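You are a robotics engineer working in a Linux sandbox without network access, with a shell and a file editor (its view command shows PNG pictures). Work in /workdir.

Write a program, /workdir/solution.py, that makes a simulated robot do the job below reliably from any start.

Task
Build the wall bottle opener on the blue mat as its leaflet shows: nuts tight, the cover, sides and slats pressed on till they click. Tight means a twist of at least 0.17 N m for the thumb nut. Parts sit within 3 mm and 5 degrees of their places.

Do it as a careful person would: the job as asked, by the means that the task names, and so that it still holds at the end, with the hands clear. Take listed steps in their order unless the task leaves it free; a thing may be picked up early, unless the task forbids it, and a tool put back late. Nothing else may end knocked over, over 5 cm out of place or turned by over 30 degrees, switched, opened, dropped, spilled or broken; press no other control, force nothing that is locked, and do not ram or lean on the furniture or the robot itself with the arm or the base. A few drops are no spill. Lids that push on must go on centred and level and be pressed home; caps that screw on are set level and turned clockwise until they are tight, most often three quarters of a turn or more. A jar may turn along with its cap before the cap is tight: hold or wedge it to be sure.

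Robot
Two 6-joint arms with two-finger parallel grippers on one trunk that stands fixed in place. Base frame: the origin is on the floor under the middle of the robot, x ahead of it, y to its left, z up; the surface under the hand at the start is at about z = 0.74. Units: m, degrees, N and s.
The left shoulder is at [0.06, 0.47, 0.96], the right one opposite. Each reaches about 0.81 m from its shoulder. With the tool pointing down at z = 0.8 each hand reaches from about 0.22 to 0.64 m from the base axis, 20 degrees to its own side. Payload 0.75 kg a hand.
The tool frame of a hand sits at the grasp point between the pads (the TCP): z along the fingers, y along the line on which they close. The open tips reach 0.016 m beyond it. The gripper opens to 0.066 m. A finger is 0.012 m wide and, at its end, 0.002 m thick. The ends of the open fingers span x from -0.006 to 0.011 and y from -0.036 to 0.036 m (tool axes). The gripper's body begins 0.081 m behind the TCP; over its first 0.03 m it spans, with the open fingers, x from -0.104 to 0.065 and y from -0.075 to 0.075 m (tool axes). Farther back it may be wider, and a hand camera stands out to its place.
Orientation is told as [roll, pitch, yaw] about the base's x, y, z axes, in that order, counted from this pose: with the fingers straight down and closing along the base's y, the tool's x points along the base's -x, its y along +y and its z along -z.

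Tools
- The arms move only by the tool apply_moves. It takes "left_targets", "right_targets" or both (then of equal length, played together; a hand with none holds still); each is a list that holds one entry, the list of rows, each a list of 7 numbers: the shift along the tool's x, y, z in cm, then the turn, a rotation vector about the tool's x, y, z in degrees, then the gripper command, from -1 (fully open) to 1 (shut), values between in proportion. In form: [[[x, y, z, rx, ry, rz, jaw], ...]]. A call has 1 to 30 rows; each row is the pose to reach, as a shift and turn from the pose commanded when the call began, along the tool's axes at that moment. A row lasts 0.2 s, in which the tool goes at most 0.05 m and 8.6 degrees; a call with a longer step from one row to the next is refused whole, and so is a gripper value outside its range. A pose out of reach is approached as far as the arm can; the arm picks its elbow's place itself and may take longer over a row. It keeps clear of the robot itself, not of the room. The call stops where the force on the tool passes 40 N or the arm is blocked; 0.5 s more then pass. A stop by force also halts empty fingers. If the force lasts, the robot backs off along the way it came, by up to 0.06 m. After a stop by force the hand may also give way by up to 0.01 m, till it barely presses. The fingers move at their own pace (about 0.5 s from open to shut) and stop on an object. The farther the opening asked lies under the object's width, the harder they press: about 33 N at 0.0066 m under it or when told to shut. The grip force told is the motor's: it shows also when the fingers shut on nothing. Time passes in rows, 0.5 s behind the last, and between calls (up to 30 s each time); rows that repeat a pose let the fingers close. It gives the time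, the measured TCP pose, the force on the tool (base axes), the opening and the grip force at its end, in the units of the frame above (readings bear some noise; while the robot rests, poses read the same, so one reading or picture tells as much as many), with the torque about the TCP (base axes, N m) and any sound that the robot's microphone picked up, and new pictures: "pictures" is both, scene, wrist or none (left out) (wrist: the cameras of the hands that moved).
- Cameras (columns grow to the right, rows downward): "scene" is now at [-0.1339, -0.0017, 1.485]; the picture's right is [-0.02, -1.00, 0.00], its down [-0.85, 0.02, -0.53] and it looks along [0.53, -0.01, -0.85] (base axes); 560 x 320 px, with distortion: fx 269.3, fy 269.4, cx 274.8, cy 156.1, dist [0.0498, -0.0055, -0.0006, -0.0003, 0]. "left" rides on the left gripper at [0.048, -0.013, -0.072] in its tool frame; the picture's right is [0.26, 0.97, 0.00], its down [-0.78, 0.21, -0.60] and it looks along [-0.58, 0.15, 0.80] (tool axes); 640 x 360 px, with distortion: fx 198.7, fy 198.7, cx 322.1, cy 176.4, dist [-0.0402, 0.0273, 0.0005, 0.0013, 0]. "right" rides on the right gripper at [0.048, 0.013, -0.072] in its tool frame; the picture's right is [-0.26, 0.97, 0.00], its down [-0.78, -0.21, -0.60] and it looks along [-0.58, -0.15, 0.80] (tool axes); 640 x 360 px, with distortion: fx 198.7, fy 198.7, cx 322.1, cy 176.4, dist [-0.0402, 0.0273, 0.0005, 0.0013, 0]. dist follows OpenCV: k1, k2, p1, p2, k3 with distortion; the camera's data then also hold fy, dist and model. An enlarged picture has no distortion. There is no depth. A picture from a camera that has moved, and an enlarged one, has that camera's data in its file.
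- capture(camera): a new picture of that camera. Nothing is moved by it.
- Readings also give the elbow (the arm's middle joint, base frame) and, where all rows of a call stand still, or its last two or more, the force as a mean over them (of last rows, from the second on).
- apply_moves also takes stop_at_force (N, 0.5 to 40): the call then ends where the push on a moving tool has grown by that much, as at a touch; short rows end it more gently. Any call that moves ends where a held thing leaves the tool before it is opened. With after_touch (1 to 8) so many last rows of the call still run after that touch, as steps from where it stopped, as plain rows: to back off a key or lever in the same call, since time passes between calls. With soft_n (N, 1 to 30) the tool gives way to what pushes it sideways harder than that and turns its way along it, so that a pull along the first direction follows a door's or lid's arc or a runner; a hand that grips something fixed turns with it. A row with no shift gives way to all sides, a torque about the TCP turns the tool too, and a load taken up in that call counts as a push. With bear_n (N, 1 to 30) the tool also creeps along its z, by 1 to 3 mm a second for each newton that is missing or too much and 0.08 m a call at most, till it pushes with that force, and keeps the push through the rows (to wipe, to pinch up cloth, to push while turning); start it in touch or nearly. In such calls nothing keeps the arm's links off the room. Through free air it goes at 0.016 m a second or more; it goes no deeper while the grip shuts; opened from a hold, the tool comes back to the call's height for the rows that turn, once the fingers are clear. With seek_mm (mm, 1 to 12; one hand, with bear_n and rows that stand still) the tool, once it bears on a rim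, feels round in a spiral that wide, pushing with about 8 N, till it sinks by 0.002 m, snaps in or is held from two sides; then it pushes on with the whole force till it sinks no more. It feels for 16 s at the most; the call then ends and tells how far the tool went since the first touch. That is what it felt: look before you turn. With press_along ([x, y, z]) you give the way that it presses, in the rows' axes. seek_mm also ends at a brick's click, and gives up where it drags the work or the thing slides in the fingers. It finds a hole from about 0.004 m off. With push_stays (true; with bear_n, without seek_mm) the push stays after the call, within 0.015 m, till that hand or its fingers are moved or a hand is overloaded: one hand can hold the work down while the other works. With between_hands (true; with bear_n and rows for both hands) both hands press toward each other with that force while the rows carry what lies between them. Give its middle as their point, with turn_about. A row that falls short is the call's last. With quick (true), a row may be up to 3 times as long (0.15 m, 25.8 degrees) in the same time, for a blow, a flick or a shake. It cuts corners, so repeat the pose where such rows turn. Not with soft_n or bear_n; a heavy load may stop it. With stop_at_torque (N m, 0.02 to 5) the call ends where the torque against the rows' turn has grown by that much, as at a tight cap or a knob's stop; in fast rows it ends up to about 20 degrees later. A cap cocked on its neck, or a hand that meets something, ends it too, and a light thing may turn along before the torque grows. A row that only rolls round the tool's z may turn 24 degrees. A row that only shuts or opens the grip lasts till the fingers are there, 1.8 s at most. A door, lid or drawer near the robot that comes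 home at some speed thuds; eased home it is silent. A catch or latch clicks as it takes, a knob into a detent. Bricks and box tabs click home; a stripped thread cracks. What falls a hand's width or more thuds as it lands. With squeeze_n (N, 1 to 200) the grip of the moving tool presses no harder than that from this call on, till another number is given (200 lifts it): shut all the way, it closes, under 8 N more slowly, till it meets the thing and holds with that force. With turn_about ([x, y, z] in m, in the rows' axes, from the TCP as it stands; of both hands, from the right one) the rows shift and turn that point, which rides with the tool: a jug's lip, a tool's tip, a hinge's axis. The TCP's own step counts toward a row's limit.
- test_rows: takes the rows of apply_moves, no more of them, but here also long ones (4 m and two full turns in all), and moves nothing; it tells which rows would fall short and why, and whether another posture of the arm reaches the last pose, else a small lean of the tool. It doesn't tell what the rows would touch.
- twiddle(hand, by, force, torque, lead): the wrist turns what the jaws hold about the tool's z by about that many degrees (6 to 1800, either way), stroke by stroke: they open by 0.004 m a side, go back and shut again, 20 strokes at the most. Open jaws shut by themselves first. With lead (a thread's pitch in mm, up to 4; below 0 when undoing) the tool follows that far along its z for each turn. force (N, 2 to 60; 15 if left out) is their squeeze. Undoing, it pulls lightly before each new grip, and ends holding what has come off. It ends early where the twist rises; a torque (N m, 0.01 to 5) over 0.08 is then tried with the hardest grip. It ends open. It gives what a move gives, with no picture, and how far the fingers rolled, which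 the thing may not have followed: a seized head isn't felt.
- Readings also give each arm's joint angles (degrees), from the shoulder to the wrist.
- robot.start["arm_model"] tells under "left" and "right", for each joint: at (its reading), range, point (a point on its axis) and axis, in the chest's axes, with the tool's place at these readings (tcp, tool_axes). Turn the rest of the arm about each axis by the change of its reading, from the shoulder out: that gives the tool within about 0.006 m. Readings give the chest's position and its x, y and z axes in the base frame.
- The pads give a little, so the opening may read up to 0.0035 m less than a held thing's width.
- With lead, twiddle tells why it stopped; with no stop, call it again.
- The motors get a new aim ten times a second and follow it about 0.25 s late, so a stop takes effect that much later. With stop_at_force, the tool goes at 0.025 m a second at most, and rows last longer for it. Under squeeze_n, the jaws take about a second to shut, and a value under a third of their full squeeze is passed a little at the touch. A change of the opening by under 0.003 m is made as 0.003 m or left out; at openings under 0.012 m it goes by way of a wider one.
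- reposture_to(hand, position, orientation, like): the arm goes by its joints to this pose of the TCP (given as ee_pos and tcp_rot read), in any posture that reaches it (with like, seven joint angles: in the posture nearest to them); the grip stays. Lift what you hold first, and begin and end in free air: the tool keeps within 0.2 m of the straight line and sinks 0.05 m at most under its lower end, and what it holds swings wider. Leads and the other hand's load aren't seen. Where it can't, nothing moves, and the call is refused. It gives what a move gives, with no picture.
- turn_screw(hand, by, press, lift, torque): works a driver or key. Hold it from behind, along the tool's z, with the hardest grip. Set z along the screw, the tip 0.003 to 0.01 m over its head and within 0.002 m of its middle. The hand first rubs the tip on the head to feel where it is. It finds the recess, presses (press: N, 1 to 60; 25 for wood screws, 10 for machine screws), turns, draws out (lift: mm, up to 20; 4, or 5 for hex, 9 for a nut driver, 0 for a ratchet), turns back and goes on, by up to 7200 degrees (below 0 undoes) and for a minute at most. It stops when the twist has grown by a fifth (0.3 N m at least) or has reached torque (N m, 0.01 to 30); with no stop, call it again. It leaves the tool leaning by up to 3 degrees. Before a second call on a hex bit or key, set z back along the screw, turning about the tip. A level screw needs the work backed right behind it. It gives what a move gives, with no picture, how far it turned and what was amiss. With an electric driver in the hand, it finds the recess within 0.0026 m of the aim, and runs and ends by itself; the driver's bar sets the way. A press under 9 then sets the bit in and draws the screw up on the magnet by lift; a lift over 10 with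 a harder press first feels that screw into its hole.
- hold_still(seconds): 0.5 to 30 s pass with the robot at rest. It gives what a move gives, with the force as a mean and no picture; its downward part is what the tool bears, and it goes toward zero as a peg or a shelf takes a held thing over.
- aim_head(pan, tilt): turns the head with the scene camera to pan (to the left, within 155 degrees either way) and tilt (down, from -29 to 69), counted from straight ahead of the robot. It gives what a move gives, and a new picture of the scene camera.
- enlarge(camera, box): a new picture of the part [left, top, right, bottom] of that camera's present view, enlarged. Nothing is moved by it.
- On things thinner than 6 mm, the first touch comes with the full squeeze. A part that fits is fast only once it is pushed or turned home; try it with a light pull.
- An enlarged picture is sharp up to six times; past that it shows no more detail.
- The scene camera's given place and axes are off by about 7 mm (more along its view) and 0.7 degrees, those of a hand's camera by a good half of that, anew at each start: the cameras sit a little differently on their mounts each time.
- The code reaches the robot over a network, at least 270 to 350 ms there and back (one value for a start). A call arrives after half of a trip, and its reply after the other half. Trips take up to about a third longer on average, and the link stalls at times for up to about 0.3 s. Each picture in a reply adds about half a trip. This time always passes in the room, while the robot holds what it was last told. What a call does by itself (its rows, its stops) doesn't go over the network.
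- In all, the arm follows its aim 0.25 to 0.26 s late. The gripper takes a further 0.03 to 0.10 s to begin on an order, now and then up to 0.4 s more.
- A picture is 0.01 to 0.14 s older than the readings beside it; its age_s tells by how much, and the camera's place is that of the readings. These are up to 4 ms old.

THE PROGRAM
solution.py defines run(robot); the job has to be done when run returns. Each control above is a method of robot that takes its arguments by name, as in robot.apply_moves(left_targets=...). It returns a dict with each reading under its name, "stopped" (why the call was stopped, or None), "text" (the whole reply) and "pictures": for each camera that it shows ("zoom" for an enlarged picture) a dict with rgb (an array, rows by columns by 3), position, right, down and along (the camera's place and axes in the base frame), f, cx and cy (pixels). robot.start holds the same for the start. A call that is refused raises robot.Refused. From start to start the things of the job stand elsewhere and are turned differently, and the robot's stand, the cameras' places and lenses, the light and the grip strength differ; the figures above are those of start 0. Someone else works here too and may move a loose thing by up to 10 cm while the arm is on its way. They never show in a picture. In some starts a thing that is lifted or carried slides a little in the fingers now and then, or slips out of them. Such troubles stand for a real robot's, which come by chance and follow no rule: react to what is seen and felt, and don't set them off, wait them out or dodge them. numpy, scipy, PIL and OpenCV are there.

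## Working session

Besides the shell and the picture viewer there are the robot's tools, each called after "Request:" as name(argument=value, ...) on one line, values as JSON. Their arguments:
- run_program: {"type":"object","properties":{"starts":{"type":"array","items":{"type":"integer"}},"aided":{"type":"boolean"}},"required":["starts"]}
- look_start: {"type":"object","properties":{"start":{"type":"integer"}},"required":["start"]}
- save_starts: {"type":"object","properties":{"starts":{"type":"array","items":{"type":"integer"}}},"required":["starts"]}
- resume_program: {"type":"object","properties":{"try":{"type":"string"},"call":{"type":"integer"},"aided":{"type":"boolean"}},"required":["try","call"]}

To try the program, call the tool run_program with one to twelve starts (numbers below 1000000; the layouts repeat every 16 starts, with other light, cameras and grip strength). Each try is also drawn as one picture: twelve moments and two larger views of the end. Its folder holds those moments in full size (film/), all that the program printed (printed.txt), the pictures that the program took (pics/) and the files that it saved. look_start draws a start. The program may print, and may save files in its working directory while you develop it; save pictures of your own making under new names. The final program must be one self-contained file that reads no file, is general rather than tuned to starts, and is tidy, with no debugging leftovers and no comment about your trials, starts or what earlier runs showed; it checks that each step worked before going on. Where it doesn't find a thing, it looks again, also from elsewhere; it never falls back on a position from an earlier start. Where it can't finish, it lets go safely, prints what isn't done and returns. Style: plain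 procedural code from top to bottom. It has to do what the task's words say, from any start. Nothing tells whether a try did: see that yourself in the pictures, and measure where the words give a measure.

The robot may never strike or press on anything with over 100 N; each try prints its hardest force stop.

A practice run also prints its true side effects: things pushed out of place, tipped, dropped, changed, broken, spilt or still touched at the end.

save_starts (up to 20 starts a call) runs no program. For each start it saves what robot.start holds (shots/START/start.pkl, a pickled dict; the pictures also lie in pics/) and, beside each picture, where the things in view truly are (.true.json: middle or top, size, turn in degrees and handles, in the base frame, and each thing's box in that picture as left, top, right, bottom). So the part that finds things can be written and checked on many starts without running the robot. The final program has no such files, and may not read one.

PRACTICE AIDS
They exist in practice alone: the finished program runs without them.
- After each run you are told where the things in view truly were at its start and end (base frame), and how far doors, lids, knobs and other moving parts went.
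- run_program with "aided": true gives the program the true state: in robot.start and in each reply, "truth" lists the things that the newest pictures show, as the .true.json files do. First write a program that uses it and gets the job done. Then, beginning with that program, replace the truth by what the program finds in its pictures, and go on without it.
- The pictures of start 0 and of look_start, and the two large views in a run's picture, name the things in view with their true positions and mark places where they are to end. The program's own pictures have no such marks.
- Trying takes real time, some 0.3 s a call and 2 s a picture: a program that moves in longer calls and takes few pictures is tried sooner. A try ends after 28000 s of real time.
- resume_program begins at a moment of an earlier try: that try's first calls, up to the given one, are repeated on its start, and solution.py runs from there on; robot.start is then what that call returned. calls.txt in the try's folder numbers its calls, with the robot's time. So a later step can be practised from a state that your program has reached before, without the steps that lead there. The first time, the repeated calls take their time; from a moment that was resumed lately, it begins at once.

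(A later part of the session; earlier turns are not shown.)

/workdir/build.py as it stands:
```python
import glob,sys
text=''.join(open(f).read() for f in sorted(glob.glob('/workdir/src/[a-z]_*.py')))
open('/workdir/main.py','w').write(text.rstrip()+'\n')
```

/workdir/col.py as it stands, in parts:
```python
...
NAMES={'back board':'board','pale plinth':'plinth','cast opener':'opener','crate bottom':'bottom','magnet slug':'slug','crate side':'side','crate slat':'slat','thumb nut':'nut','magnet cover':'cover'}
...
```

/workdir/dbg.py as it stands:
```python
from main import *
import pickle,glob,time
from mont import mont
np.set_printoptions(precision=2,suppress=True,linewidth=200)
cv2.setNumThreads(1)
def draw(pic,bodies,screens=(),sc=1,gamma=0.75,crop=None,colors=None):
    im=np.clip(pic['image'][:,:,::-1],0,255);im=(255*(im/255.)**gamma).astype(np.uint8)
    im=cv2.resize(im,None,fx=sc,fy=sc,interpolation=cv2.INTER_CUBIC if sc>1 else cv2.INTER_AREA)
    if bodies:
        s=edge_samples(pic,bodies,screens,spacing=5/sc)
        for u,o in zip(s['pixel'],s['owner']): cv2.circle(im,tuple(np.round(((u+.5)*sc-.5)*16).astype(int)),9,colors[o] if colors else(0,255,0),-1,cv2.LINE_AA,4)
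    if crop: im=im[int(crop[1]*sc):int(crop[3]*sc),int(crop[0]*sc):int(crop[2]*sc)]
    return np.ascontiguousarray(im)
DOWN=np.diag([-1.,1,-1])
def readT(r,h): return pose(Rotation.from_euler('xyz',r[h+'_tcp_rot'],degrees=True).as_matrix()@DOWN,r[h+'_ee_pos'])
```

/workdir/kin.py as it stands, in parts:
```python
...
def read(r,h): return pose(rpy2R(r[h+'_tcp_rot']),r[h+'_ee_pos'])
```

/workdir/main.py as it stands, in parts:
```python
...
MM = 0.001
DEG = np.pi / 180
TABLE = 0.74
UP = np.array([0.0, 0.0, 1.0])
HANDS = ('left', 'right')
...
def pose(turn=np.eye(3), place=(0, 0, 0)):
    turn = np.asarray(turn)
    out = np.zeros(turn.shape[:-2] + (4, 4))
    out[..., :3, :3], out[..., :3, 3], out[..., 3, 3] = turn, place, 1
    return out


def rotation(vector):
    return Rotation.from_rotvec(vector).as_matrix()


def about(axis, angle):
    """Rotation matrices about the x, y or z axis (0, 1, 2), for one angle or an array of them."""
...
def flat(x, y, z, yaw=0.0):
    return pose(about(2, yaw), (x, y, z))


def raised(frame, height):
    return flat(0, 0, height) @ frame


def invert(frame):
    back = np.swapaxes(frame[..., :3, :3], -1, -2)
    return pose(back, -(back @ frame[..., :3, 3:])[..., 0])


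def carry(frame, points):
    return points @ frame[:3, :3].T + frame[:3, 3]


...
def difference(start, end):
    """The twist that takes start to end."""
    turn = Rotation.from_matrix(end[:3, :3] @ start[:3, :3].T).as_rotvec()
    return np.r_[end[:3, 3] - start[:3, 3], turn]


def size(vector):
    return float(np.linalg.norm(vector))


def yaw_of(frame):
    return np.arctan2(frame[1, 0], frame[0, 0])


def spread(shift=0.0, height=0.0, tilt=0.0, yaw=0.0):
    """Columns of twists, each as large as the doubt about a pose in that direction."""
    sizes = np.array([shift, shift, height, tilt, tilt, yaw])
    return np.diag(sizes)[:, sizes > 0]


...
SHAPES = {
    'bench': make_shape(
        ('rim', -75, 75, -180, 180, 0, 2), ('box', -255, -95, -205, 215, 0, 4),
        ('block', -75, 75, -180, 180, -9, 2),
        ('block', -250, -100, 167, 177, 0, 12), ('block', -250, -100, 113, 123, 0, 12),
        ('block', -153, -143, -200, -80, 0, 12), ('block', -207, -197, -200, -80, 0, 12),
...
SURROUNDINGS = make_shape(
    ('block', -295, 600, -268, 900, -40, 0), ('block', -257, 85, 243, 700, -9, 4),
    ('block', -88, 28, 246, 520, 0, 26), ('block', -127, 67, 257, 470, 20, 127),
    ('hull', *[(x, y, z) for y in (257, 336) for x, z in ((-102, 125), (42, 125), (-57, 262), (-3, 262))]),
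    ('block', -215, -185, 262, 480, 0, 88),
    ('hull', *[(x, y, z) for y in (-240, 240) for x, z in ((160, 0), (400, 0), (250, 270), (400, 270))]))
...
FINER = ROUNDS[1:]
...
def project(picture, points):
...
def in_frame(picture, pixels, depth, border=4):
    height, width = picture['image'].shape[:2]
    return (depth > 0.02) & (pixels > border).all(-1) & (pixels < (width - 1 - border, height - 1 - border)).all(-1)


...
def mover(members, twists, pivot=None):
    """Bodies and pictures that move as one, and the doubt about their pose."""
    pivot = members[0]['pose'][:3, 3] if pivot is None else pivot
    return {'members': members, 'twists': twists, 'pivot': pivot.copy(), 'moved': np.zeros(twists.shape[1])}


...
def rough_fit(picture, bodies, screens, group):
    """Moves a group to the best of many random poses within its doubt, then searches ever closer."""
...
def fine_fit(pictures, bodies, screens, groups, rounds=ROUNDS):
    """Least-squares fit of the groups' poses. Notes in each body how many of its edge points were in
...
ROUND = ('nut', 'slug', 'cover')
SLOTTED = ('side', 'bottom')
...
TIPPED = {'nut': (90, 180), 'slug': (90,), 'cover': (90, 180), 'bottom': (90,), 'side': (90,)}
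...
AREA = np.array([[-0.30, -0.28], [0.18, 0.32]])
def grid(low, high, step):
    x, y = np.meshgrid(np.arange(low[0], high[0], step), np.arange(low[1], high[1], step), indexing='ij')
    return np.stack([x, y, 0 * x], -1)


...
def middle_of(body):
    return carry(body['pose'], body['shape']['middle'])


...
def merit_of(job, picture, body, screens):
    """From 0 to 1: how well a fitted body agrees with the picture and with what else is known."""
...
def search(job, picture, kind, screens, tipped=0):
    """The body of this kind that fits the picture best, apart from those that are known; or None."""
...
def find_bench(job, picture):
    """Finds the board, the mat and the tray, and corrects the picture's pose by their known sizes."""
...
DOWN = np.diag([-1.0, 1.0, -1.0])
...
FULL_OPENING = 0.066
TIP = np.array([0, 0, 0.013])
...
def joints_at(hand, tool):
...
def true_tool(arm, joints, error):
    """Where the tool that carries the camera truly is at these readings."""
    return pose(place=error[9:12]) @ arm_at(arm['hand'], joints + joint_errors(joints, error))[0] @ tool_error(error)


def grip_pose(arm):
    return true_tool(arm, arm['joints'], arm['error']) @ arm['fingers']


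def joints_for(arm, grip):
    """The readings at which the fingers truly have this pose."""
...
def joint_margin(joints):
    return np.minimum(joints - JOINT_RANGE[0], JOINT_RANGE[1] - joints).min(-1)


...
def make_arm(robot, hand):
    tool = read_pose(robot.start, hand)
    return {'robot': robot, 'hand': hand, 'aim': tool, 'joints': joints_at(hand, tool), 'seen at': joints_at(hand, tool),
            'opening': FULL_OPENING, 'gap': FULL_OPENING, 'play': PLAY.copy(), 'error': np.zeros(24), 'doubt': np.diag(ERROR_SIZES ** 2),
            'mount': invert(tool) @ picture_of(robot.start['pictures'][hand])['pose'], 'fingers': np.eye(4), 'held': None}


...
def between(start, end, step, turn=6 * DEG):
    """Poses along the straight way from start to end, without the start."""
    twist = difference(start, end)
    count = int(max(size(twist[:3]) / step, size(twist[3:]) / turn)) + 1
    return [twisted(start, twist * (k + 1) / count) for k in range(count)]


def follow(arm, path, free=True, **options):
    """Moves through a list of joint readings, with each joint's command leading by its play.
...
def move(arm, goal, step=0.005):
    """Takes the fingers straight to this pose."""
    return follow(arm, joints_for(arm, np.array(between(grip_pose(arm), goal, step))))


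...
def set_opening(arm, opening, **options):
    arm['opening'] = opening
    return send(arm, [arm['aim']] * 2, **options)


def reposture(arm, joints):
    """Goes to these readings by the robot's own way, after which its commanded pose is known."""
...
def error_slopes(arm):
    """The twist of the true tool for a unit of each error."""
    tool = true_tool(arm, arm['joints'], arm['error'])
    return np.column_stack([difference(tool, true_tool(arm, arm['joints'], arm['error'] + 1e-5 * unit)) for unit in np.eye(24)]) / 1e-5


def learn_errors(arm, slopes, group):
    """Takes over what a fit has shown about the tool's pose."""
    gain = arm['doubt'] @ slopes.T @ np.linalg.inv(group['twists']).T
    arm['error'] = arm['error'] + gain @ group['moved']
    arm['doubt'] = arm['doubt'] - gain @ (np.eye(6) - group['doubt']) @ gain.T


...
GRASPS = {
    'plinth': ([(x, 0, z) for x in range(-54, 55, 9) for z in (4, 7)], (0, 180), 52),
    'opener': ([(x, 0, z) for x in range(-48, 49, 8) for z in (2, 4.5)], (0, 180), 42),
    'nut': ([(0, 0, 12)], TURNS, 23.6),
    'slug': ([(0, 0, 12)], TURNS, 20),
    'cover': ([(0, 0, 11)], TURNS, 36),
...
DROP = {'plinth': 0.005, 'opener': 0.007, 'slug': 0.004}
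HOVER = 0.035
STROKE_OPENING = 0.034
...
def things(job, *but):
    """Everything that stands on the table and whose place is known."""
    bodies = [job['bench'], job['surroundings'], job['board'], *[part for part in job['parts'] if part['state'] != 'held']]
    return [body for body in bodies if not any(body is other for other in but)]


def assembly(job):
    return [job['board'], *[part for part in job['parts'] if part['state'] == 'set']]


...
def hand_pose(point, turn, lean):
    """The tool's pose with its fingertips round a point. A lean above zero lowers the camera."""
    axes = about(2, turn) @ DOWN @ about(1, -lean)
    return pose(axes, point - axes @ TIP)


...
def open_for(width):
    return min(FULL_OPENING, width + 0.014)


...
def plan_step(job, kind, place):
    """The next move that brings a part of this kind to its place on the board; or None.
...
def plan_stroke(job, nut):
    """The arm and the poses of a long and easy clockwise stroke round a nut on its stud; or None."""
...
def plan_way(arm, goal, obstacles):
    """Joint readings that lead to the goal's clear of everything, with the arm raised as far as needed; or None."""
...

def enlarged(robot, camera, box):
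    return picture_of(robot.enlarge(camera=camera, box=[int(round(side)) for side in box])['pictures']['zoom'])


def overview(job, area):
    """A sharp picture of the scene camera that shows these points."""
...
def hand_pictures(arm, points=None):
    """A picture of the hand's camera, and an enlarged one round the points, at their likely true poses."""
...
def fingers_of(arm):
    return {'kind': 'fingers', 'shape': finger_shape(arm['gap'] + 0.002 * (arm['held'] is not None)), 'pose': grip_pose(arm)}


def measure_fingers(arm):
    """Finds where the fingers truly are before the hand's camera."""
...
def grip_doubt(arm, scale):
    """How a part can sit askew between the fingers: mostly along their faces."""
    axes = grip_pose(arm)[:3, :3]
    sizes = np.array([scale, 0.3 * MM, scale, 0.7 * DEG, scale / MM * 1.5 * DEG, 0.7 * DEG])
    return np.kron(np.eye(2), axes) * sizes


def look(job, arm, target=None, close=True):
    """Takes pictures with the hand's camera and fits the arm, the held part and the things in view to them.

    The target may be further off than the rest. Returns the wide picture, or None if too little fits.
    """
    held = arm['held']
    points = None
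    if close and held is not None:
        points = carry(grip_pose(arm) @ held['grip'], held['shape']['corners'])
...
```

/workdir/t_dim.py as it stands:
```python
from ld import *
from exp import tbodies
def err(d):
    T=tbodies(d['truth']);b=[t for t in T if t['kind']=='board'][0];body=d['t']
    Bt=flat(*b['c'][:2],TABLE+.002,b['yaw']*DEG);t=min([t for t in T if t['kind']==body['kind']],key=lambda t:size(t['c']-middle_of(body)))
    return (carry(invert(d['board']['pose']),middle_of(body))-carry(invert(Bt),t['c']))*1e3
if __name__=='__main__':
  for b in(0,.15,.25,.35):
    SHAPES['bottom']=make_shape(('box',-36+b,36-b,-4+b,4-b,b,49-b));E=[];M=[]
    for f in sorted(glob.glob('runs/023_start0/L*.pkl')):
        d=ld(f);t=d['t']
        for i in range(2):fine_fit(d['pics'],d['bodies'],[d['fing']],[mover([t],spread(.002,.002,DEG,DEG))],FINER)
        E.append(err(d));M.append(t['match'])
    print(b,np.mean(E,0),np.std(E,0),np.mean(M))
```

View /workdir/v/a.png

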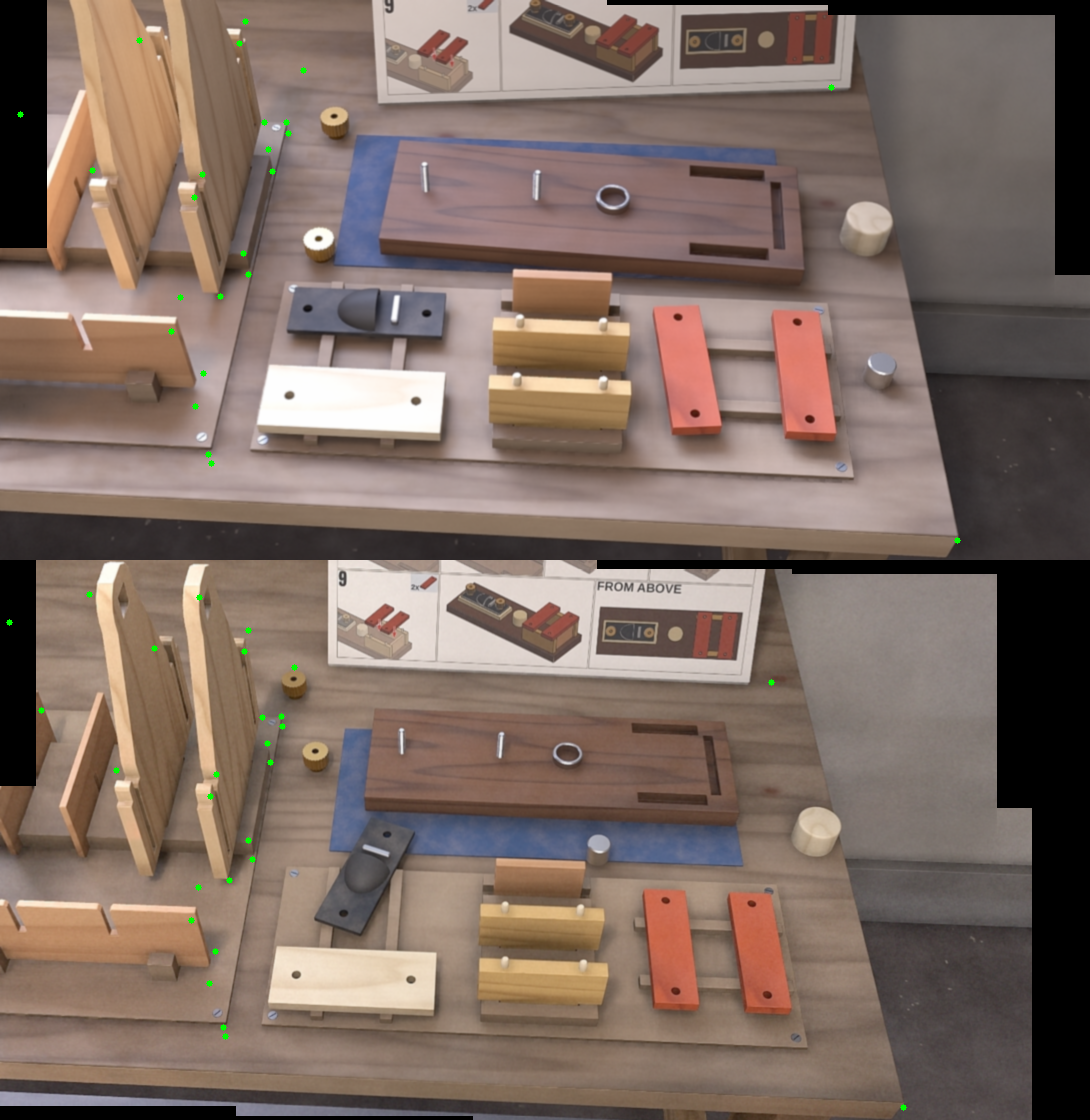

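```bash
cd /workdir; python3 - <<'E'
s=open('src/f_look.py').read()
a=s.index('def look(')
s=s[:a]+'''def sits_well(body):
    return body['seen'] < 25 or body['match'] > GOOD_MATCH


def fit_view(job, arm, pictures, fingers, still, target, leeway):
    """Fits the camera, the board, the loose things and the held part to the pictures of a hand's camera."""
    wide, held, screens = pictures[0], arm['held'], [fingers, job['surroundings']]
    carried, built = [] if held is None else [held], assembly(job)
    loose = [body for body in still if body.get('state') == 'loose']
    slopes = error_slopes(arm)
    camera = mover([*pictures, fingers, *carried], np.linalg.cholesky(slopes @ arm['doubt'] @ slopes.T),
                   true_tool(arm, arm['joints'], arm['error'])[:3, 3])
    stir = leeway * (2.5 if job['board']['stirred'] else 1)
    groups = [camera, mover(built, spread(0.0015 * stir, 0.0002, 0.05 * DEG, 0.5 * DEG * stir))]
    if stir == 1:
        rough_fit(wide, still, screens + carried, camera)
    else:
        rough_fit(wide, [job['bench'], *loose], screens + carried + built, camera)
        rough_fit(wide, built, screens + carried + loose, groups[1])
    for body in loose:
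        if body is target:
            groups.append(mover([body], leeway * spread(0.003, 0.0005, body.get('askew', 0.1 * DEG), 1.5 * DEG), middle_of(body)))
            rough_fit(wide, [body], screens + [other for other in still if other is not body], groups[-1])
        else:
            groups.append(mover([body], spread(0.0015, 0.0004, 0, 0.7 * DEG)))
    for body in carried:
        groups.append(mover([body], grip_doubt(arm, 0.002 * leeway), carry(fingers['pose'], TIP)))
        rough_fit(wide, [body], screens, groups[-1])
    fine_fit(pictures[:1], still + carried, screens, groups)
    return fine_fit(pictures, still + carried, screens, groups, FINER)[0], slopes, camera


def look(job, arm, target=None, close=True):
    """Takes pictures with the hand's camera and brings all that is known up to them.

    What doesn't fit stays as it was. Returns the wide picture if the board, the held part and the
    target all fit; else None.
    """
    held = arm['held']
    if held is not None:
        held['pose'] = grip_pose(arm) @ held['grip']
    wanted = [body for body in (held, target) if body is not None]
    points = carry(wanted[0]['pose'], wanted[0]['shape']['corners']) if wanted and close else None
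    if close and held is not None:
        points = np.vstack([points, points - UP * 0.02])
    pictures = hand_pictures(arm, points)
    wide, fingers = pictures[0], fingers_of(arm)
    if held is not None:
        held['pose'] = fingers['pose'] @ held['grip']
    still = [body for body in things(job, job['surroundings'])
             if body['shape']['radius'] > 0.1 or in_frame(wide, *project(wide, middle_of(body)), -40)]
    members = [*pictures, fingers, *things(job), *wanted]
    for body in members:
        body.update(seen=0, match=0)
    before, fits = [dict(body) for body in members], []
    for leeway in (1, 3):
        match, slopes, camera = fit_view(job, arm, pictures, fingers, still, target, leeway)
        good = match > GOOD_MATCH and sits_well(job['board']) and all(body['seen'] >= 25 and sits_well(body) for body in wanted)
        fits.append((good, match - 0.01 * leeway, slopes, camera, [dict(body) for body in members]))
        for body, old in zip(members, before):
            body['pose'] = old['pose']
        if good and match > 0.72:
            break
    good, match, slopes, camera, fitted = max(fits, key=lambda fit: fit[:2])
    for body, new in zip(members, fitted):
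        body.update(seen=new['seen'], match=new['match'])
    job['debug'] = (pictures, [body for body in things(job, job['surroundings'])], fitted, members, match, camera, len(fits), good)
    if match < GOOD_MATCH or not sits_well(job['board']):
        return None
    learn_errors(arm, slopes, camera)
    for body, new in zip(members, fitted):
        if body.get('state') == 'set' or sits_well(body):
            body['pose'] = new['pose']
    job['board']['stirred'] &= job['board']['seen'] < 25
    if held is not None and sits_well(held):
        held['grip'] = invert(fingers['pose']) @ held['pose']
    return wide if good else None
'''
s=s.replace("def enlarged(","GOOD_MATCH = 0.5\n\n\ndef enlarged(",1)
open('src/f_look.py','w').write(s)
E
cat > src/g_skills.py <<'E'
# ---------------------------------------------------------------- getting about and keeping track

HOMES = {'left': pose(DOWN, (0.25, 0.42, 1.05)), 'right': pose(DOWN, (0.25, -0.42, 1.05))}
KINDS = ('side', 'side', 'bottom', 'plinth', 'opener', 'slat', 'slat', 'cover', 'nut', 'nut', 'slug')
# Views for a hand's camera: the fingertips' place from the mat's middle, turn and lean. These are the
# left hand's; the right hand's are their mirror images.
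FIRST_VIEWS = [((-0.14, 0.1, 0.17), 0, 0), ((-0.12, 0.08, 0.1), -50, 25), ((-0.1, 0.05, 0.09), -100, 30)]
MORE_VIEWS = [((-0.2, 0.05, 0.13), -90, 25), ((-0.03, 0.12, 0.12), 0, 30), ((-0.04, 0.16, 0.14), 40, 30), ((-0.2, 0.16, 0.15), 20, 0)]


def travel_to(job, arm, joints):
    path = plan_way(arm, joints, things(job))
    if path is None and joint_margin(joints_for(arm, raised(grip_pose(arm), 0.03))) > 0:
        move(arm, raised(grip_pose(arm), 0.03))
        path = plan_way(arm, joints, things(job))
    return path is not None and not follow(arm, path)['stopped']


def go_home(job, arm):
    home = joints_at(arm['hand'], HOMES[arm['hand']])
    return np.abs(arm['joints'] - home).max() < 4 * DEG or travel_to(job, arm, home)


def travel(job, arm, goal):
    """Takes the fingers to a pose in free air, after the other arm has made room."""
    return all(go_home(job, other) for other in job['arms'] if other is not arm) and travel_to(job, arm, joints_for(arm, goal))


def go_to_view(job, arm, view):
    (x, y, z), turn, lean = view
    side = 1 if arm['hand'] == 'left' else -1
    goal = hand_pose(carry(job['bench']['pose'], np.array([x, y * side, z])), turn * side * DEG, lean * DEG)
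    return joint_margin(joints_for(arm, goal)) > 0 and travel(job, arm, goal)


def missing(job):
    kinds = list(KINDS)
    for part in job['parts']:
        kinds.remove(part['kind'])
    return kinds


def find_missing(job, picture, screens=(), fallen=False):
    """Looks for each part whose place isn't known; for one that may have fallen, also on its side."""
    for kind in missing(job):
        angles = (0, *TIPPED.get(kind, ())) if fallen else (0,)
        found = [search(job, picture, kind, [*things(job), *screens], angle) for angle in angles]
        part = max(filter(None, found), key=lambda body: body['merit'], default=None)
        if part is not None:
            job['parts'].append(dict(part, state='loose', askew=(3 if fallen else 0.1) * DEG))


def look_round(job, views, fallen=False):
    """Looks for the missing parts with the hands' cameras."""
    for arm, view in itertools.product(job['arms'], views):
        if missing(job) and go_to_view(job, arm, view):
            picture = look(job, arm)
            if picture is not None:
                find_missing(job, picture, [fingers_of(arm)], fallen)


def survey(job, lost=None):
    """Checks from above that all is where it was, and finds anew what isn't, first of all the lost part."""
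    job['parts'] = [part for part in job['parts'] if part is not lost]
    for arm in job['arms']:
        go_home(job, arm)
    picture = overview(job, carry(job['bench']['pose'], grid(*AREA, 0.04).reshape(-1, 3)))
    board, built = job['board'], assembly(job)
    before = board['pose']
    for leeway in (0.004, 0.015, 0.05):
        group = mover(built, spread(leeway, 0, 0, 4 * leeway))
        rough_fit(picture, built, things(job, *built), group)
        fine_fit([picture], built, things(job, *built), [group])
        if sits_well(board):
            break
        for body in built[::-1]:
            body['pose'] = before @ invert(board['pose']) @ body['pose']
    board['stirred'] = True
    for part in [part for part in job['parts'] if part['state'] == 'loose']:
        trial = dict(part)
        fine_fit([picture], [trial], things(job, part), [mover([trial], spread(0.002, 0.0005, 0, DEG))])
        if trial['seen'] > 12 and merit_of(job, picture, trial, things(job, part)) < 0.3:
            job['parts'] = [other for other in job['parts'] if other is not part]
    find_missing(job, picture, fallen=True)
    look_round(job, FIRST_VIEWS + MORE_VIEWS, fallen=True)


def get_ready(job):
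    """Finds the board and the parts, and lets each arm learn its errors. Returns whether the board was found."""
    for arm in job['arms']:
        reposture(arm, joints_at(arm['hand'], HOMES[arm['hand']]))
    for pan, tilt in ((3, 50), (-6, 56), (10, 44)):
        job['robot'].aim_head(pan=pan, tilt=tilt)
        picture = overview(job, np.array([(x, y, TABLE) for x in (0.23, 0.74) for y in (-0.34, 0.44)]))
        given = picture['pose']
        if find_bench(job, picture):
            break
    else:
        return False
    job['scene fix'] = picture['pose'] @ invert(given)
    job['board'].update(stirred=False, start=job['board']['pose'])
    find_missing(job, picture)
    for arm, view in itertools.product(job['arms'], FIRST_VIEWS):
        if go_to_view(job, arm, view):
            if view is FIRST_VIEWS[0]:
                measure_fingers(arm)
            picture = look(job, arm)
            if picture is not None:
                find_missing(job, picture, [fingers_of(arm)])
    look_round(job, MORE_VIEWS)
    return True


# ---------------------------------------------------------------- picking up and putting down

def squared(grip, kind):
    """The part's pose in the tool's frame once the fingers have squared it and drawn it to their middle."""
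    axes = grip[:3, :3]
    faces = np.cross(axes[:, 2], np.cross((0, 1, 0), axes[:, 2])) if kind in ROUND else axes[:, np.abs(axes[1]).argmax()]
    turn = rotation(np.cross(faces * np.sign(faces[1]), (0, 1, 0)))
    grip = pose(turn, TIP - turn @ TIP) @ grip
    return pose(place=(0, -grip[1, 3], 0)) @ grip


def holds(arm, width):
    return width - 0.0045 < arm['gap'] < width + 0.002


def let_go(arm):
    """Opens the fingers and lifts them clear."""
    set_opening(arm, min(FULL_OPENING, arm['gap'] + 0.01))
    arm['held'] = None
    move(arm, raised(grip_pose(arm), HOVER))


def take_hold(job, plan):
    """Looks at a thing from close by, and shuts the fingers on it. Returns whether they hold it."""
    arm, body = plan['arm'], plan['part']
    arm['opening'] = open_for(plan['width'])
    if not travel(job, arm, raised(body['pose'] @ plan['grasp'], HOVER)) or look(job, arm, body, body is not job['board']) is None:
        return False
    goal = body['pose'] @ plan['grasp']
    for _ in range(3):
        move(arm, raised(goal, 0.012))
        move(arm, goal, 0.003)
        off = difference(goal, grip_pose(arm))
        if size(off[:2]) < 0.0025 and abs(off[2]) < 0.002:
            break
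    if size(off[:3]) < 0.005:
        set_opening(arm, 0)
        if holds(arm, plan['width']):
            return True
        set_opening(arm, open_for(plan['width']))
    move(arm, raised(goal, HOVER))
    return False


def pick_up(job, plan):
    arm, part = plan['arm'], plan['part']
    if not take_hold(job, plan):
        return False
    part.update(state='held', grip=squared(invert(grip_pose(arm)) @ part['pose'], part['kind']), width=plan['width'])
    arm['held'] = part
    move(arm, raised(grip_pose(arm), HOVER))
    return holds(arm, plan['width'])


def carry_over(job, arm, goal, frame):
    """Carries the held part to just over its goal, which is given in the frame of the board or the bench."""
    part = arm['held']
    return (travel(job, arm, raised(frame['pose'] @ goal, HOVER + 0.005) @ invert(part['grip']))
            and holds(arm, part['width']) and any(look(job, arm) is not None for _ in range(2)))


def put_down(job, arm, rest):
    """Sets the held part down at a free place. Returns whether it is seen there afterwards."""
    part, bench = arm['held'], job['bench']
    if not carry_over(job, arm, invert(bench['pose']) @ rest, bench):
        return False
    move(arm, raised(rest, 0.01) @ invert(part['grip']))
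    move(arm, rest @ invert(part['grip']), 0.002)
    if (grip_pose(arm) @ part['grip'])[2, 3] > rest[2, 3] + 0.0015:
        bear(arm, rest @ invert(part['grip']), 2)
    part.update(state='loose', pose=rest, askew=0.5 * DEG)
    let_go(arm)
    return look(job, arm, part) is not None


def slide_board(job, plan):
    arm, board = plan['arm'], job['board']
    if not take_hold(job, plan):
        return False
    grasp = invert(board['pose']) @ grip_pose(arm)
    start, goal = grip_pose(arm), plan['goal'] @ grasp
    for _ in range(2):
        for frame in between(start, goal, 0.02):
            bear(arm, frame, 1)
        start, goal = goal, pose(place=np.clip((plan['goal'] @ grasp - grip_pose(arm))[:3, 3], -0.006, 0.006) * (1, 1, 0)) @ goal
    reached = grip_pose(arm) @ invert(grasp)
    reached = flat(*reached[:2, 3], board['pose'][2, 3], yaw_of(reached))
    for body in assembly(job)[::-1]:
        body['pose'] = reached @ invert(board['pose']) @ body['pose']
    board['stirred'] = True
    ease(arm)
    let_go(arm)
    return look(job, arm) is not None


def ease(arm):
    """Takes the load off an arm that is in touch."""
    return follow(arm, np.linspace(arm['target'], arm['joints'], 4)[1:], free=False)


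# ---------------------------------------------------------------- fitting the parts

# The height over its place at which a part meets its studs, ring, groove or pegs.
ENTRY = {'plinth': 0.029, 'opener': 0.019, 'nut': 0.014, 'slug': 0.008, 'cover': 0.008, 'bottom': 0.008, 'side': 0.008, 'slat': 0.0085}
CLICKING = ('cover', 'side', 'slat')
HALF_TONGUE = {'bottom': 0.036, 'side': 0.03}
TOUCH = 4


def held_at(job, part, offset):
    """The fingers' pose at which the held part has this pose in the frame of its place."""
    return job['board']['pose'] @ part['place'] @ offset @ invert(part['grip'])


def held_offset(job, arm):
    return invert(job['board']['pose'] @ arm['held']['place']) @ grip_pose(arm) @ arm['held']['grip']


def feel_for(job, arm, spots, point=np.zeros(3), tilt=np.eye(3)):
    """Leads a point of the held part over these spots of its mouth, in light touch, till it sinks in."""
    part = arm['held']
    entry, trim = ENTRY[part['kind']], np.zeros(2)

    def with_point_at(spot, height):
        return held_at(job, part, pose(tilt, np.r_[spot, height] + point - tilt @ point))
    move(arm, with_point_at(spots[0], entry + 0.007))
    if look(job, arm) is None:
        return False
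    move(arm, with_point_at(spots[0], entry), 0.002)
    job['board']['stirred'] = True
    for spot in spots:
        for _ in range(3):
            bear(arm, with_point_at(spot + trim, entry), TOUCH, 3)
            place = carry(held_offset(job, arm), point) - point
            if place[2] < entry - 0.0025:
                return True
            miss = spot - place[:2]
            if size(miss) < 0.0008:
                break
            trim = np.clip(trim + np.clip(0.7 * miss, -0.0012, 0.0012), -0.004, 0.004)
    return False


def lower_onto(job, arm):
    """Puts the held part over its studs, ring or pegs and lowers it. Returns whether it went in."""
    part = arm['held']
    turns = np.arange(7) * 1.05
    spots = np.vstack([(0, 0), 0.0014 * np.column_stack([np.cos(turns), np.sin(turns)])])
    if not feel_for(job, arm, spots):
        return False
    drop = 0.006 if part['kind'] == 'nut' else DROP.get(part['kind'], 0)
    height = held_offset(job, arm)[2, 3]
    for level in np.append(np.arange(height, drop + 0.005, -0.006), drop + 0.004):
        bear(arm, held_at(job, part, flat(0, 0, level)), 2.5)
    return look(job, arm) is not None and held_offset(job, arm)[2, 3] < min(drop + 0.005, ENTRY[part['kind']] - 0.002)


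def hook_into(job, arm):
    """Puts one end of the held panel into its groove, draws it up to the groove's end and levels it.

    Returns whether both ends went in.
    """
    part = arm['held']
    end = 1 if carry(invert(part['grip']), TIP)[0] > 0 else -1
    corners = np.outer((end, -end), (HALF_TONGUE[part['kind']], 0, 0))
    outward = 1 if part['place'][:2, 1] @ part['place'][:2, 3] * (part['kind'] == 'side') + 1e-9 > 0 else -1
    spots = np.array([(-3 * end, y * outward) for y in (2, 0.8, 0, -0.8, -1.5, 0, 1.5, 2.5, 0, -2.5)]) * MM
    if not feel_for(job, arm, spots, corners[0], about(1, 4.5 * DEG * end)):
        return False
    for _ in range(3):
        if look(job, arm) is None:
            return False
        low, high = carry(held_offset(job, arm), corners) - corners
        if max(low[2], high[2]) < 0.0065:
            return True
        if low[2] > 0.0065:
            return False
        job['board']['stirred'] = True
        slope = np.arcsin((high[2] - low[2]) / size(corners[0] * 2))
        for share in (1, 1, 0.6, 0.2, -0.3):
            tilt = about(1, share * slope * end)
            spot = np.array([0.0025 * end, 0, 0.005])
            bear(arm, held_at(job, part, pose(tilt, spot + corners[0] - tilt @ corners[0])), TOUCH - 1, 3)
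    return False


def push_home(arm, goal):
    """Pushes down ever harder till something clicks, and eases off. Returns whether it clicked."""
    for force in (8, 13, 18, 23, 28, 32):
        reply = bear(arm, goal, force, 5)
        if reply.get('heard') or reply['stopped']:
            break
    ease(arm)
    return 'snap' in str(reply.get('heard'))


def screw_tight(job, nut):
    """Turns a nut down its stud, stroke by stroke, till the twist rises. Returns whether it did."""
    stroke = plan_stroke(job, nut)
    if stroke is None:
        return False
    arm, grips = stroke
    arm['opening'] = STROKE_OPENING
    if not travel(job, arm, raised(grips[0], HOVER)) or look(job, arm) is None:
        return False
    centre = carry(job['board']['pose'] @ nut['place'], UP * 0.0165)
    grips = pose(place=centre - carry(grips[0], TIP)) @ grips
    twists, tight = [], 0
    move(arm, grips[0])
    for _ in range(400 // (len(grips) - 1)):
        set_opening(arm, 0)
        if not holds(arm, GRASPS['nut'][2] * MM):
            break
        path = joints_for(arm, grips)
        arm['target'] = arm['joints']
        twists.append([follow(arm, piece, free=False)[arm['hand'] + '_moment'][2] for piece in np.split(path[1:], len(path) // 3)])
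        rise = twists[-1] - np.median(twists[:-1], axis=0) if len(twists) > 3 else np.zeros(1)
        job['log'](np.round(twists[-1], 2), np.round(rise, 2), arm['gap'])
        tight += (rise > 0.19).sum()
        if tight >= 2:
            break
        set_opening(arm, STROKE_OPENING)
        follow(arm, path[-2::-1])
    job['board']['stirred'] = True
    let_go(arm)
    return tight >= 2


def in_place(job, arm, part, lift=0.0):
    """Looks whether a part that was let go sits at its place, or up to the lift over it."""
    place = part['place']
    part.update(state='loose', askew=1.5 * DEG, pose=job['board']['pose'] @ raised(place, lift / 2))
    job['board']['stirred'] = True
    part['sunk'] = 0.0015 + lift / 2
    if look(job, arm, part) is None:
        return False
    off = difference(job['board']['pose'] @ place, part['pose'])
    job['log']('in place', off * np.r_[[1e3] * 3, [57.3] * 3])
    if size(off[:2]) > 0.0025 or off[2] > 0.0018 + lift or size(off[3:5 if part['kind'] in ROUND else 6]) > 4 * DEG:
        return False
    part.update(state='set', pose=job['board']['pose'] @ place)
    return True


def fit_part(job, plan):
    """Fits the held part. Returns whether it is seen at its place afterwards."""
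    arm, part, board = plan['arm'], plan['part'], job['board']
    kind = part['kind']
    if not carry_over(job, arm, part['place'], board):
        return False
    for _ in range(4):
        entered = hook_into(job, arm) if kind in SLOTTED else lower_onto(job, arm)
        if entered or not holds(arm, part['width']):
            break
        ease(arm)
        move(arm, raised(grip_pose(arm), 0.02))
        look(job, arm)
    if not entered:
        return False
    if kind in CLICKING:
        part['clicked'] = push_home(arm, raised(grip_pose(arm), -0.003))
    else:
        ease(arm)
    let_go(arm)
    return in_place(job, arm, part, 0.007 * (kind == 'nut'))
E
cat > src/h_run.py <<'E'


# ---------------------------------------------------------------- the job

# The leaflet's steps: the part, and its place on the board (mm and degrees).
STEPS = [(kind, flat(u * MM, v * MM, z * MM, yaw * DEG)) for kind, u, v, z, yaw in (
    ('plinth', -90, 0, 20, 0), ('opener', -90, 0, 30, 0), ('nut', -135, 0, 35, 0), ('nut', -45, 0, 35, 0),
    ('slug', 16, 0, 20, 0), ('cover', 16, 0, 20, 0), ('bottom', 147.15, 0, 12, 90),
    ('side', 108, 43, 12, 0), ('side', 108, -43, 12, 0), ('slat', 137, 0, 64.5, 0), ('slat', 79, 0, 64.5, 0))]


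def do_step(job, kind, place):
    for _ in range(8):
        plan = plan_step(job, kind, place)
        job['log']('PLAN', kind, plan and (plan['move'], plan['arm']['hand'], round(plan['cost'], 1), round(-np.arcsin(plan['grasp'][2, 0]) / DEG), np.round(carry(plan['grasp'], TIP) * 1e3)))
        if plan is None:
            return False
        arm, part = plan['arm'], plan['part']
        if plan['move'] == 'slide':
            if not slide_board(job, plan):
                survey(job)
            continue
        part['place'] = invert(job['board']['pose']) @ plan['goal']
        if not pick_up(job, plan):
            worked = False
        elif plan['move'] == 'rest':
            worked = put_down(job, arm, plan['goal'])
        else:
            worked = fit_part(job, plan)
            if worked:
                return screw_tight(job, part) and in_place(job, arm, part) if kind == 'nut' else True
        if not worked:
            job['log']('FAILED', kind, arm['gap'])
            return False
    return False


def run(robot):
    job = {'robot': robot, 'arms': [make_arm(robot, hand) for hand in HANDS], 'scene fix': np.eye(4), 'parts': []}
    if not get_ready(job):
        return
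    for kind, place in STEPS:
        if not do_step(job, kind, place):
            return
E
python3 - <<'E'
s=open('/workdir/src/f_look.py').read()
s=s.replace("spread(0.003, 0.0005, body.get('askew', 0.1 * DEG), 1.5 * DEG)","spread(0.003, body.get('sunk', 0.0005), body.get('askew', 0.1 * DEG), 1.5 * DEG)")
open('/workdir/src/f_look.py','w').write(s)
E
cat > exp.py <<'E'
"""development harness: logs, truth comparison, overlays, checkpoints"""
import sys,os; sys.path.insert(0,'/workdir')
import main
from main import *
from dbg import draw
from col import NAMES
import pickle,time,json,functools
cv2.setNumThreads(1)
np.set_printoptions(precision=1,suppress=True,linewidth=200)
ST={'truth':None,'n':0,'calls':0,'depth':0,'keep':0}
U=np.r_[[1e3]*3,[57.3]*3]
def tbodies(tr): return [{'kind':NAMES[t['name']],'c':np.array(t['centre']),'yaw':t['yaw'],'tilt':t['tilt']} for t in tr if t['name'] in NAMES]
def log(*a):
    with np.printoptions(precision=2):print(' '*ST['depth']+'#%d'%ST['calls'],*a,file=ST['f'],flush=True)
class Wrap:
    def __init__(s,r): s.r=r;s.start=r.start;s.Refused=r.Refused;s.log=open('replies.txt','w');ST['f']=open('log.txt','w')
    def __getattr__(s,n):
        f=getattr(s.r,n)
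        def g(**k):
            r=f(**k);ST['calls']+=1
            if 'clock' in r:ST['last']=r
            if r.get('truth'):ST['truth']=r['truth']
            if r.get('heard') or r.get('stopped') or any('reach' in x for x in r):log('!!',r.get('heard'),r.get('stopped'),[x for x in r if 'reach' in x])
            s.log.write('#%d %s %s\n%s\n'%(ST['calls'],n,{a:b for a,b in k.items() if 'targets' not in a},r['text'].split('truth')[0][:1500]));s.log.flush()
            return r
        return g
def rel(job,body):
    T=tbodies(ST['truth'] or []);b=[t for t in T if t['kind']=='board'];c=[t for t in T if t['kind']==body['kind']]
    if not b or not c:return ''
    Bt=flat(*b[0]['c'][:2],TABLE+.002,b[0]['yaw']*DEG);Be=job['board']['pose']
    e=carry(invert(Be),middle_of(body));t=min(c,key=lambda t:size(carry(invert(Bt),t['c'])-e));tt=carry(invert(Bt),t['c'])
    return 'true %s err %s tilt %.0f/%.0f'%(np.round(tt*1e3),(e-tt)*1e3,np.degrees(np.arccos(min(1,body['pose'][2,2]))),t['tilt'])
_look=main.look
def look(job,arm,target=None,close=True):
    r=_look(job,arm,target,close);pics,bodies,fitted,members,match,cam,n,good=job.pop('debug');ST['n']+=1
    F=[b for b in fitted if 'image' in b];S=[b for b in fitted if b.get('kind') in('fingers','surroundings')];B=[b for b in fitted if 'shape' in b and b['kind'] not in('fingers','surroundings')]
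    cv2.imwrite('L%03d.jpg'%ST['n'],np.hstack([cv2.resize(draw(p,B,S),(640,360)) for p in F]))
    b=arm['held'] or target
    if ST['keep']:pickle.dump(dict(pics=[dict({k:p[k] for k in('pose','focal','centre','lens')},image=cv2.imencode('.png',p['image'].round().astype(np.uint8))[1]) for p in F],bodies=[{k:x.get(k) for k in('kind','pose','state')} for x in B],fingers=(S[0]['pose'],arm['gap']+.002*(arm['held'] is not None)),truth=ST['truth'],target=[i for i,x in enumerate(B) if b and x['kind']==b['kind'] and size(x['pose'][:3,3]-b['pose'][:3,3])<.002][:1]),open('L%03d.pkl'%ST['n'],'wb'))
    o='' if b is None else '%s %.2f/%d %s'%(b['kind'],b['match'],b['seen'],rel(job,b))
    if arm['held'] is not None and 'place' in b:
        d=difference(np.eye(4),held_offset(job,arm))*U
        if size(d[:3])<60:o+=' at %s'%np.round(d,1)
    log('L%d'%ST['n'],'ok' if r is not None else 'BAD','x%d m%.2f brd %.2f/%d cam %.1f/%.1f'%(n,match,job['board']['match'],job['board']['seen'],*[size(x) for x in((cam['twists']@cam['moved'])*U).reshape(2,3)]),o)
    return r
main.look=look
def traced(name):
    f=getattr(main,name)
    def g(*a,**k):
        log(name,*[x for x in a if isinstance(x,str)]);ST['depth']+=1;r=f(*a,**k);ST['depth']-=1
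        if r is False:log(name,'FALSE')
        return r
    setattr(main,name,g)
for n in'take_hold put_down slide_board lower_onto hook_into push_home screw_tight survey press_with_tips find_again finish put_back'.split():
    if hasattr(main,n):traced(n)
_bear=main.bear
def bear(arm,goal,force,*a,**k):
    r=_bear(arm,goal,force,*a,**k);job=ST['job'];p=arm['held']
    d=difference(np.eye(4),held_offset(job,arm)) if p is not None and 'place' in p else difference(goal,grip_pose(arm))
    log('  bear',force,np.round(d*U,1),r[arm['hand']+'_wrist_force']);return r
main.bear=bear
def save(job,name):
    j={k:v for k,v in job.items() if k not in('robot','debug','log')};j['arms']=[dict(a,robot=None) for a in job['arms']];pickle.dump(j,open(name,'wb'))
def load(robot,name):
    j=pickle.load(open(name,'rb'));j['robot']=robot;j['log']=log;ST['job']=j
    for a in j['arms']:a['robot']=robot
    for b in things(j)+j['parts']:
        if b['kind'] in SHAPES:b['shape']=SHAPES[b['kind']]
    j['surroundings']['shape']=SURROUNDINGS
    return j
def new_job(robot):
    ST['job']={'robot':robot,'arms':[make_arm(robot,h) for h in HANDS],'scene fix':np.eye(4),'parts':[],'log':log};return ST['job']
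def steps(job,which,base=0):
    for i in which:
        save(job,'s%d_%d.pkl'%(i,base+ST['calls']));t=time.time();ok=main.do_step(job,*STEPS[i]);print(i,STEPS[i][0],ok,'%.0fs'%(time.time()-t),end='; ',flush=True)
        if not ok:return False
    save(job,'s11_%d.pkl'%(base+ST['calls']));return True
E
sed -i 's/^from exp import tbodies/from exp import tbodies/' t_dim.py
cat > solution.py <<'E'
import sys; sys.path.insert(0,'/workdir')
from exp import *
def run(robot):
    robot=Wrap(robot);job=new_job(robot);ST['keep']=1
    get_ready(job);print('missing',missing(job))
    steps(job,[4,5,6,7,8,9,10,0,1,2,3])
E
python3 build.py; python3 -c "import exp"
```

```text
(no output)
```

Request:
run_program(starts=[0,3], aided=true)

```text
start 0: the program ran to its end; ended at 106 s after 54 calls; force stops 0; side effects: none; picture: runs/024_start0/film.png
truly, at the start (base frame, m): back board middle [0.535, 0.04, 0.766], turned -90.0 degrees; pale plinth middle [0.32, 0.185, 0.757], turned -90.0 degrees; cast opener middle [0.394, 0.184, 0.762], turned -89.0 degrees; crate bottom middle [0.413, 0.04, 0.771], turned -90.0 degrees; magnet slug middle [0.259, 0.128, 0.75], turned -24.0 degrees; thumb nut middle [0.631, 0.213, 0.75], turned -102.0 degrees; crate side middle [0.313, 0.04, 0.777], turned -90.0 degrees; crate slat middle [0.358, -0.044, 0.757], turned -86.0 degrees; thumb nut middle [0.525, 0.255, 0.75], turned -102.0 degrees; crate side middle [0.363, 0.04, 0.777], turned -90.0 degrees; crate slat middle [0.36, -0.14, 0.757], turned -90.0 degrees; magnet cover middle [0.601, -0.193, 0.753], turned 38.0 degrees; end panel middle [0.505, 0.305, 0.874], turned 0.0 degrees; end panel middle [0.505, 0.368, 0.874], turned 0.0 degrees; long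 divider middle [0.335, 0.408, 0.786], turned -90.0 degrees; short divider middle [0.505, 0.433, 0.781], turned 0.0 degrees
truly, at the end (base frame, m): back board middle [0.535, 0.04, 0.766], turned -90.0 degrees; pale plinth middle [0.32, 0.185, 0.757], turned -90.0 degrees; cast opener middle [0.394, 0.184, 0.762], turned -89.0 degrees; crate bottom middle [0.413, 0.04, 0.771], turned -90.0 degrees; magnet slug middle [0.259, 0.128, 0.75], turned -24.0 degrees; thumb nut middle [0.631, 0.213, 0.75], turned -102.0 degrees; crate side middle [0.313, 0.04, 0.777], turned -90.0 degrees; crate slat middle [0.358, -0.044, 0.757], turned -86.0 degrees; thumb nut middle [0.525, 0.255, 0.75], turned -102.0 degrees; crate side middle [0.363, 0.04, 0.777], turned -90.0 degrees; crate slat middle [0.36, -0.14, 0.757], turned -90.0 degrees; magnet cover middle [0.601, -0.193, 0.753], turned 38.0 degrees; long divider middle [0.335, 0.408, 0.786], turned -90.0 degrees; end panel middle [0.505, 0.368, 0.874], turned 0.0 degrees; end panel middle [0.505, 0.305, 0.874], turned 0.0 degrees; short divider middle [0.505, 0.433, 0.781], turned 0.0 degrees
missing ['slug']
4 slug False 0s;

start 3: the program ran to its end; ended at 232 s after 153 calls; force stops 0; side effects: op magnet is still touched; picture: runs/024_start3/film.png
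truly, at the start (base frame, m): back board middle [0.535, 0.04, 0.766], turned -90.0 degrees; pale plinth middle [0.32, 0.185, 0.757], turned -90.0 degrees; cast opener middle [0.394, 0.166, 0.762], turned -85.0 degrees; crate bottom middle [0.413, 0.04, 0.771], turned -90.0 degrees; magnet slug middle [0.34, -0.203, 0.75], turned -97.0 degrees; thumb nut middle [0.479, 0.262, 0.75], turned -179.0 degrees; crate side middle [0.313, 0.04, 0.777], turned -90.0 degrees; crate slat middle [0.363, -0.057, 0.757], turned -93.0 degrees; thumb nut middle [0.59, 0.262, 0.75], turned -146.0 degrees; crate side middle [0.363, 0.04, 0.777], turned -90.0 degrees; crate slat middle [0.362, -0.138, 0.757], turned -90.0 degrees; magnet cover middle [0.482, -0.2, 0.753], turned 166.0 degrees; end panel middle [0.505, 0.304, 0.874], turned 0.0 degrees; end panel middle [0.505, 0.368, 0.874], turned 0.0 degrees; long divider middle [0.335, 0.407, 0.786], turned -90.0 degrees; short divider middle [0.505, 0.433, 0.781], turned 0.0 degrees
truly, at the end (base frame, m): back board middle [0.535, 0.04, 0.766], turned -90.0 degrees; pale plinth middle [0.32, 0.185, 0.757], turned -90.0 degrees; cast opener middle [0.394, 0.166, 0.762], turned -85.0 degrees; crate bottom middle [0.413, 0.04, 0.771], turned -90.0 degrees; magnet slug middle [0.534, 0.021, 0.797], turned -19.0 degrees; thumb nut middle [0.479, 0.262, 0.75], turned -179.0 degrees; crate side middle [0.313, 0.04, 0.777], turned -90.0 degrees; crate slat middle [0.363, -0.057, 0.757], turned -93.0 degrees; thumb nut middle [0.59, 0.262, 0.75], turned -146.0 degrees; crate side middle [0.363, 0.04, 0.777], turned -90.0 degrees; crate slat middle [0.362, -0.138, 0.757], turned -90.0 degrees; magnet cover middle [0.482, -0.2,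 0.753], turned 166.0 degrees; leaflet middle [0.772, 0.142, 0.873], turned -103.0 degrees; long divider middle [0.335, 0.407, 0.786], turned -90.0 degrees; end panel middle [0.505, 0.304, 0.874], turned 0.0 degrees; end panel middle [0.505, 0.368, 0.874], turned 0.0 degrees
missing []
4 slug False 257s;
```

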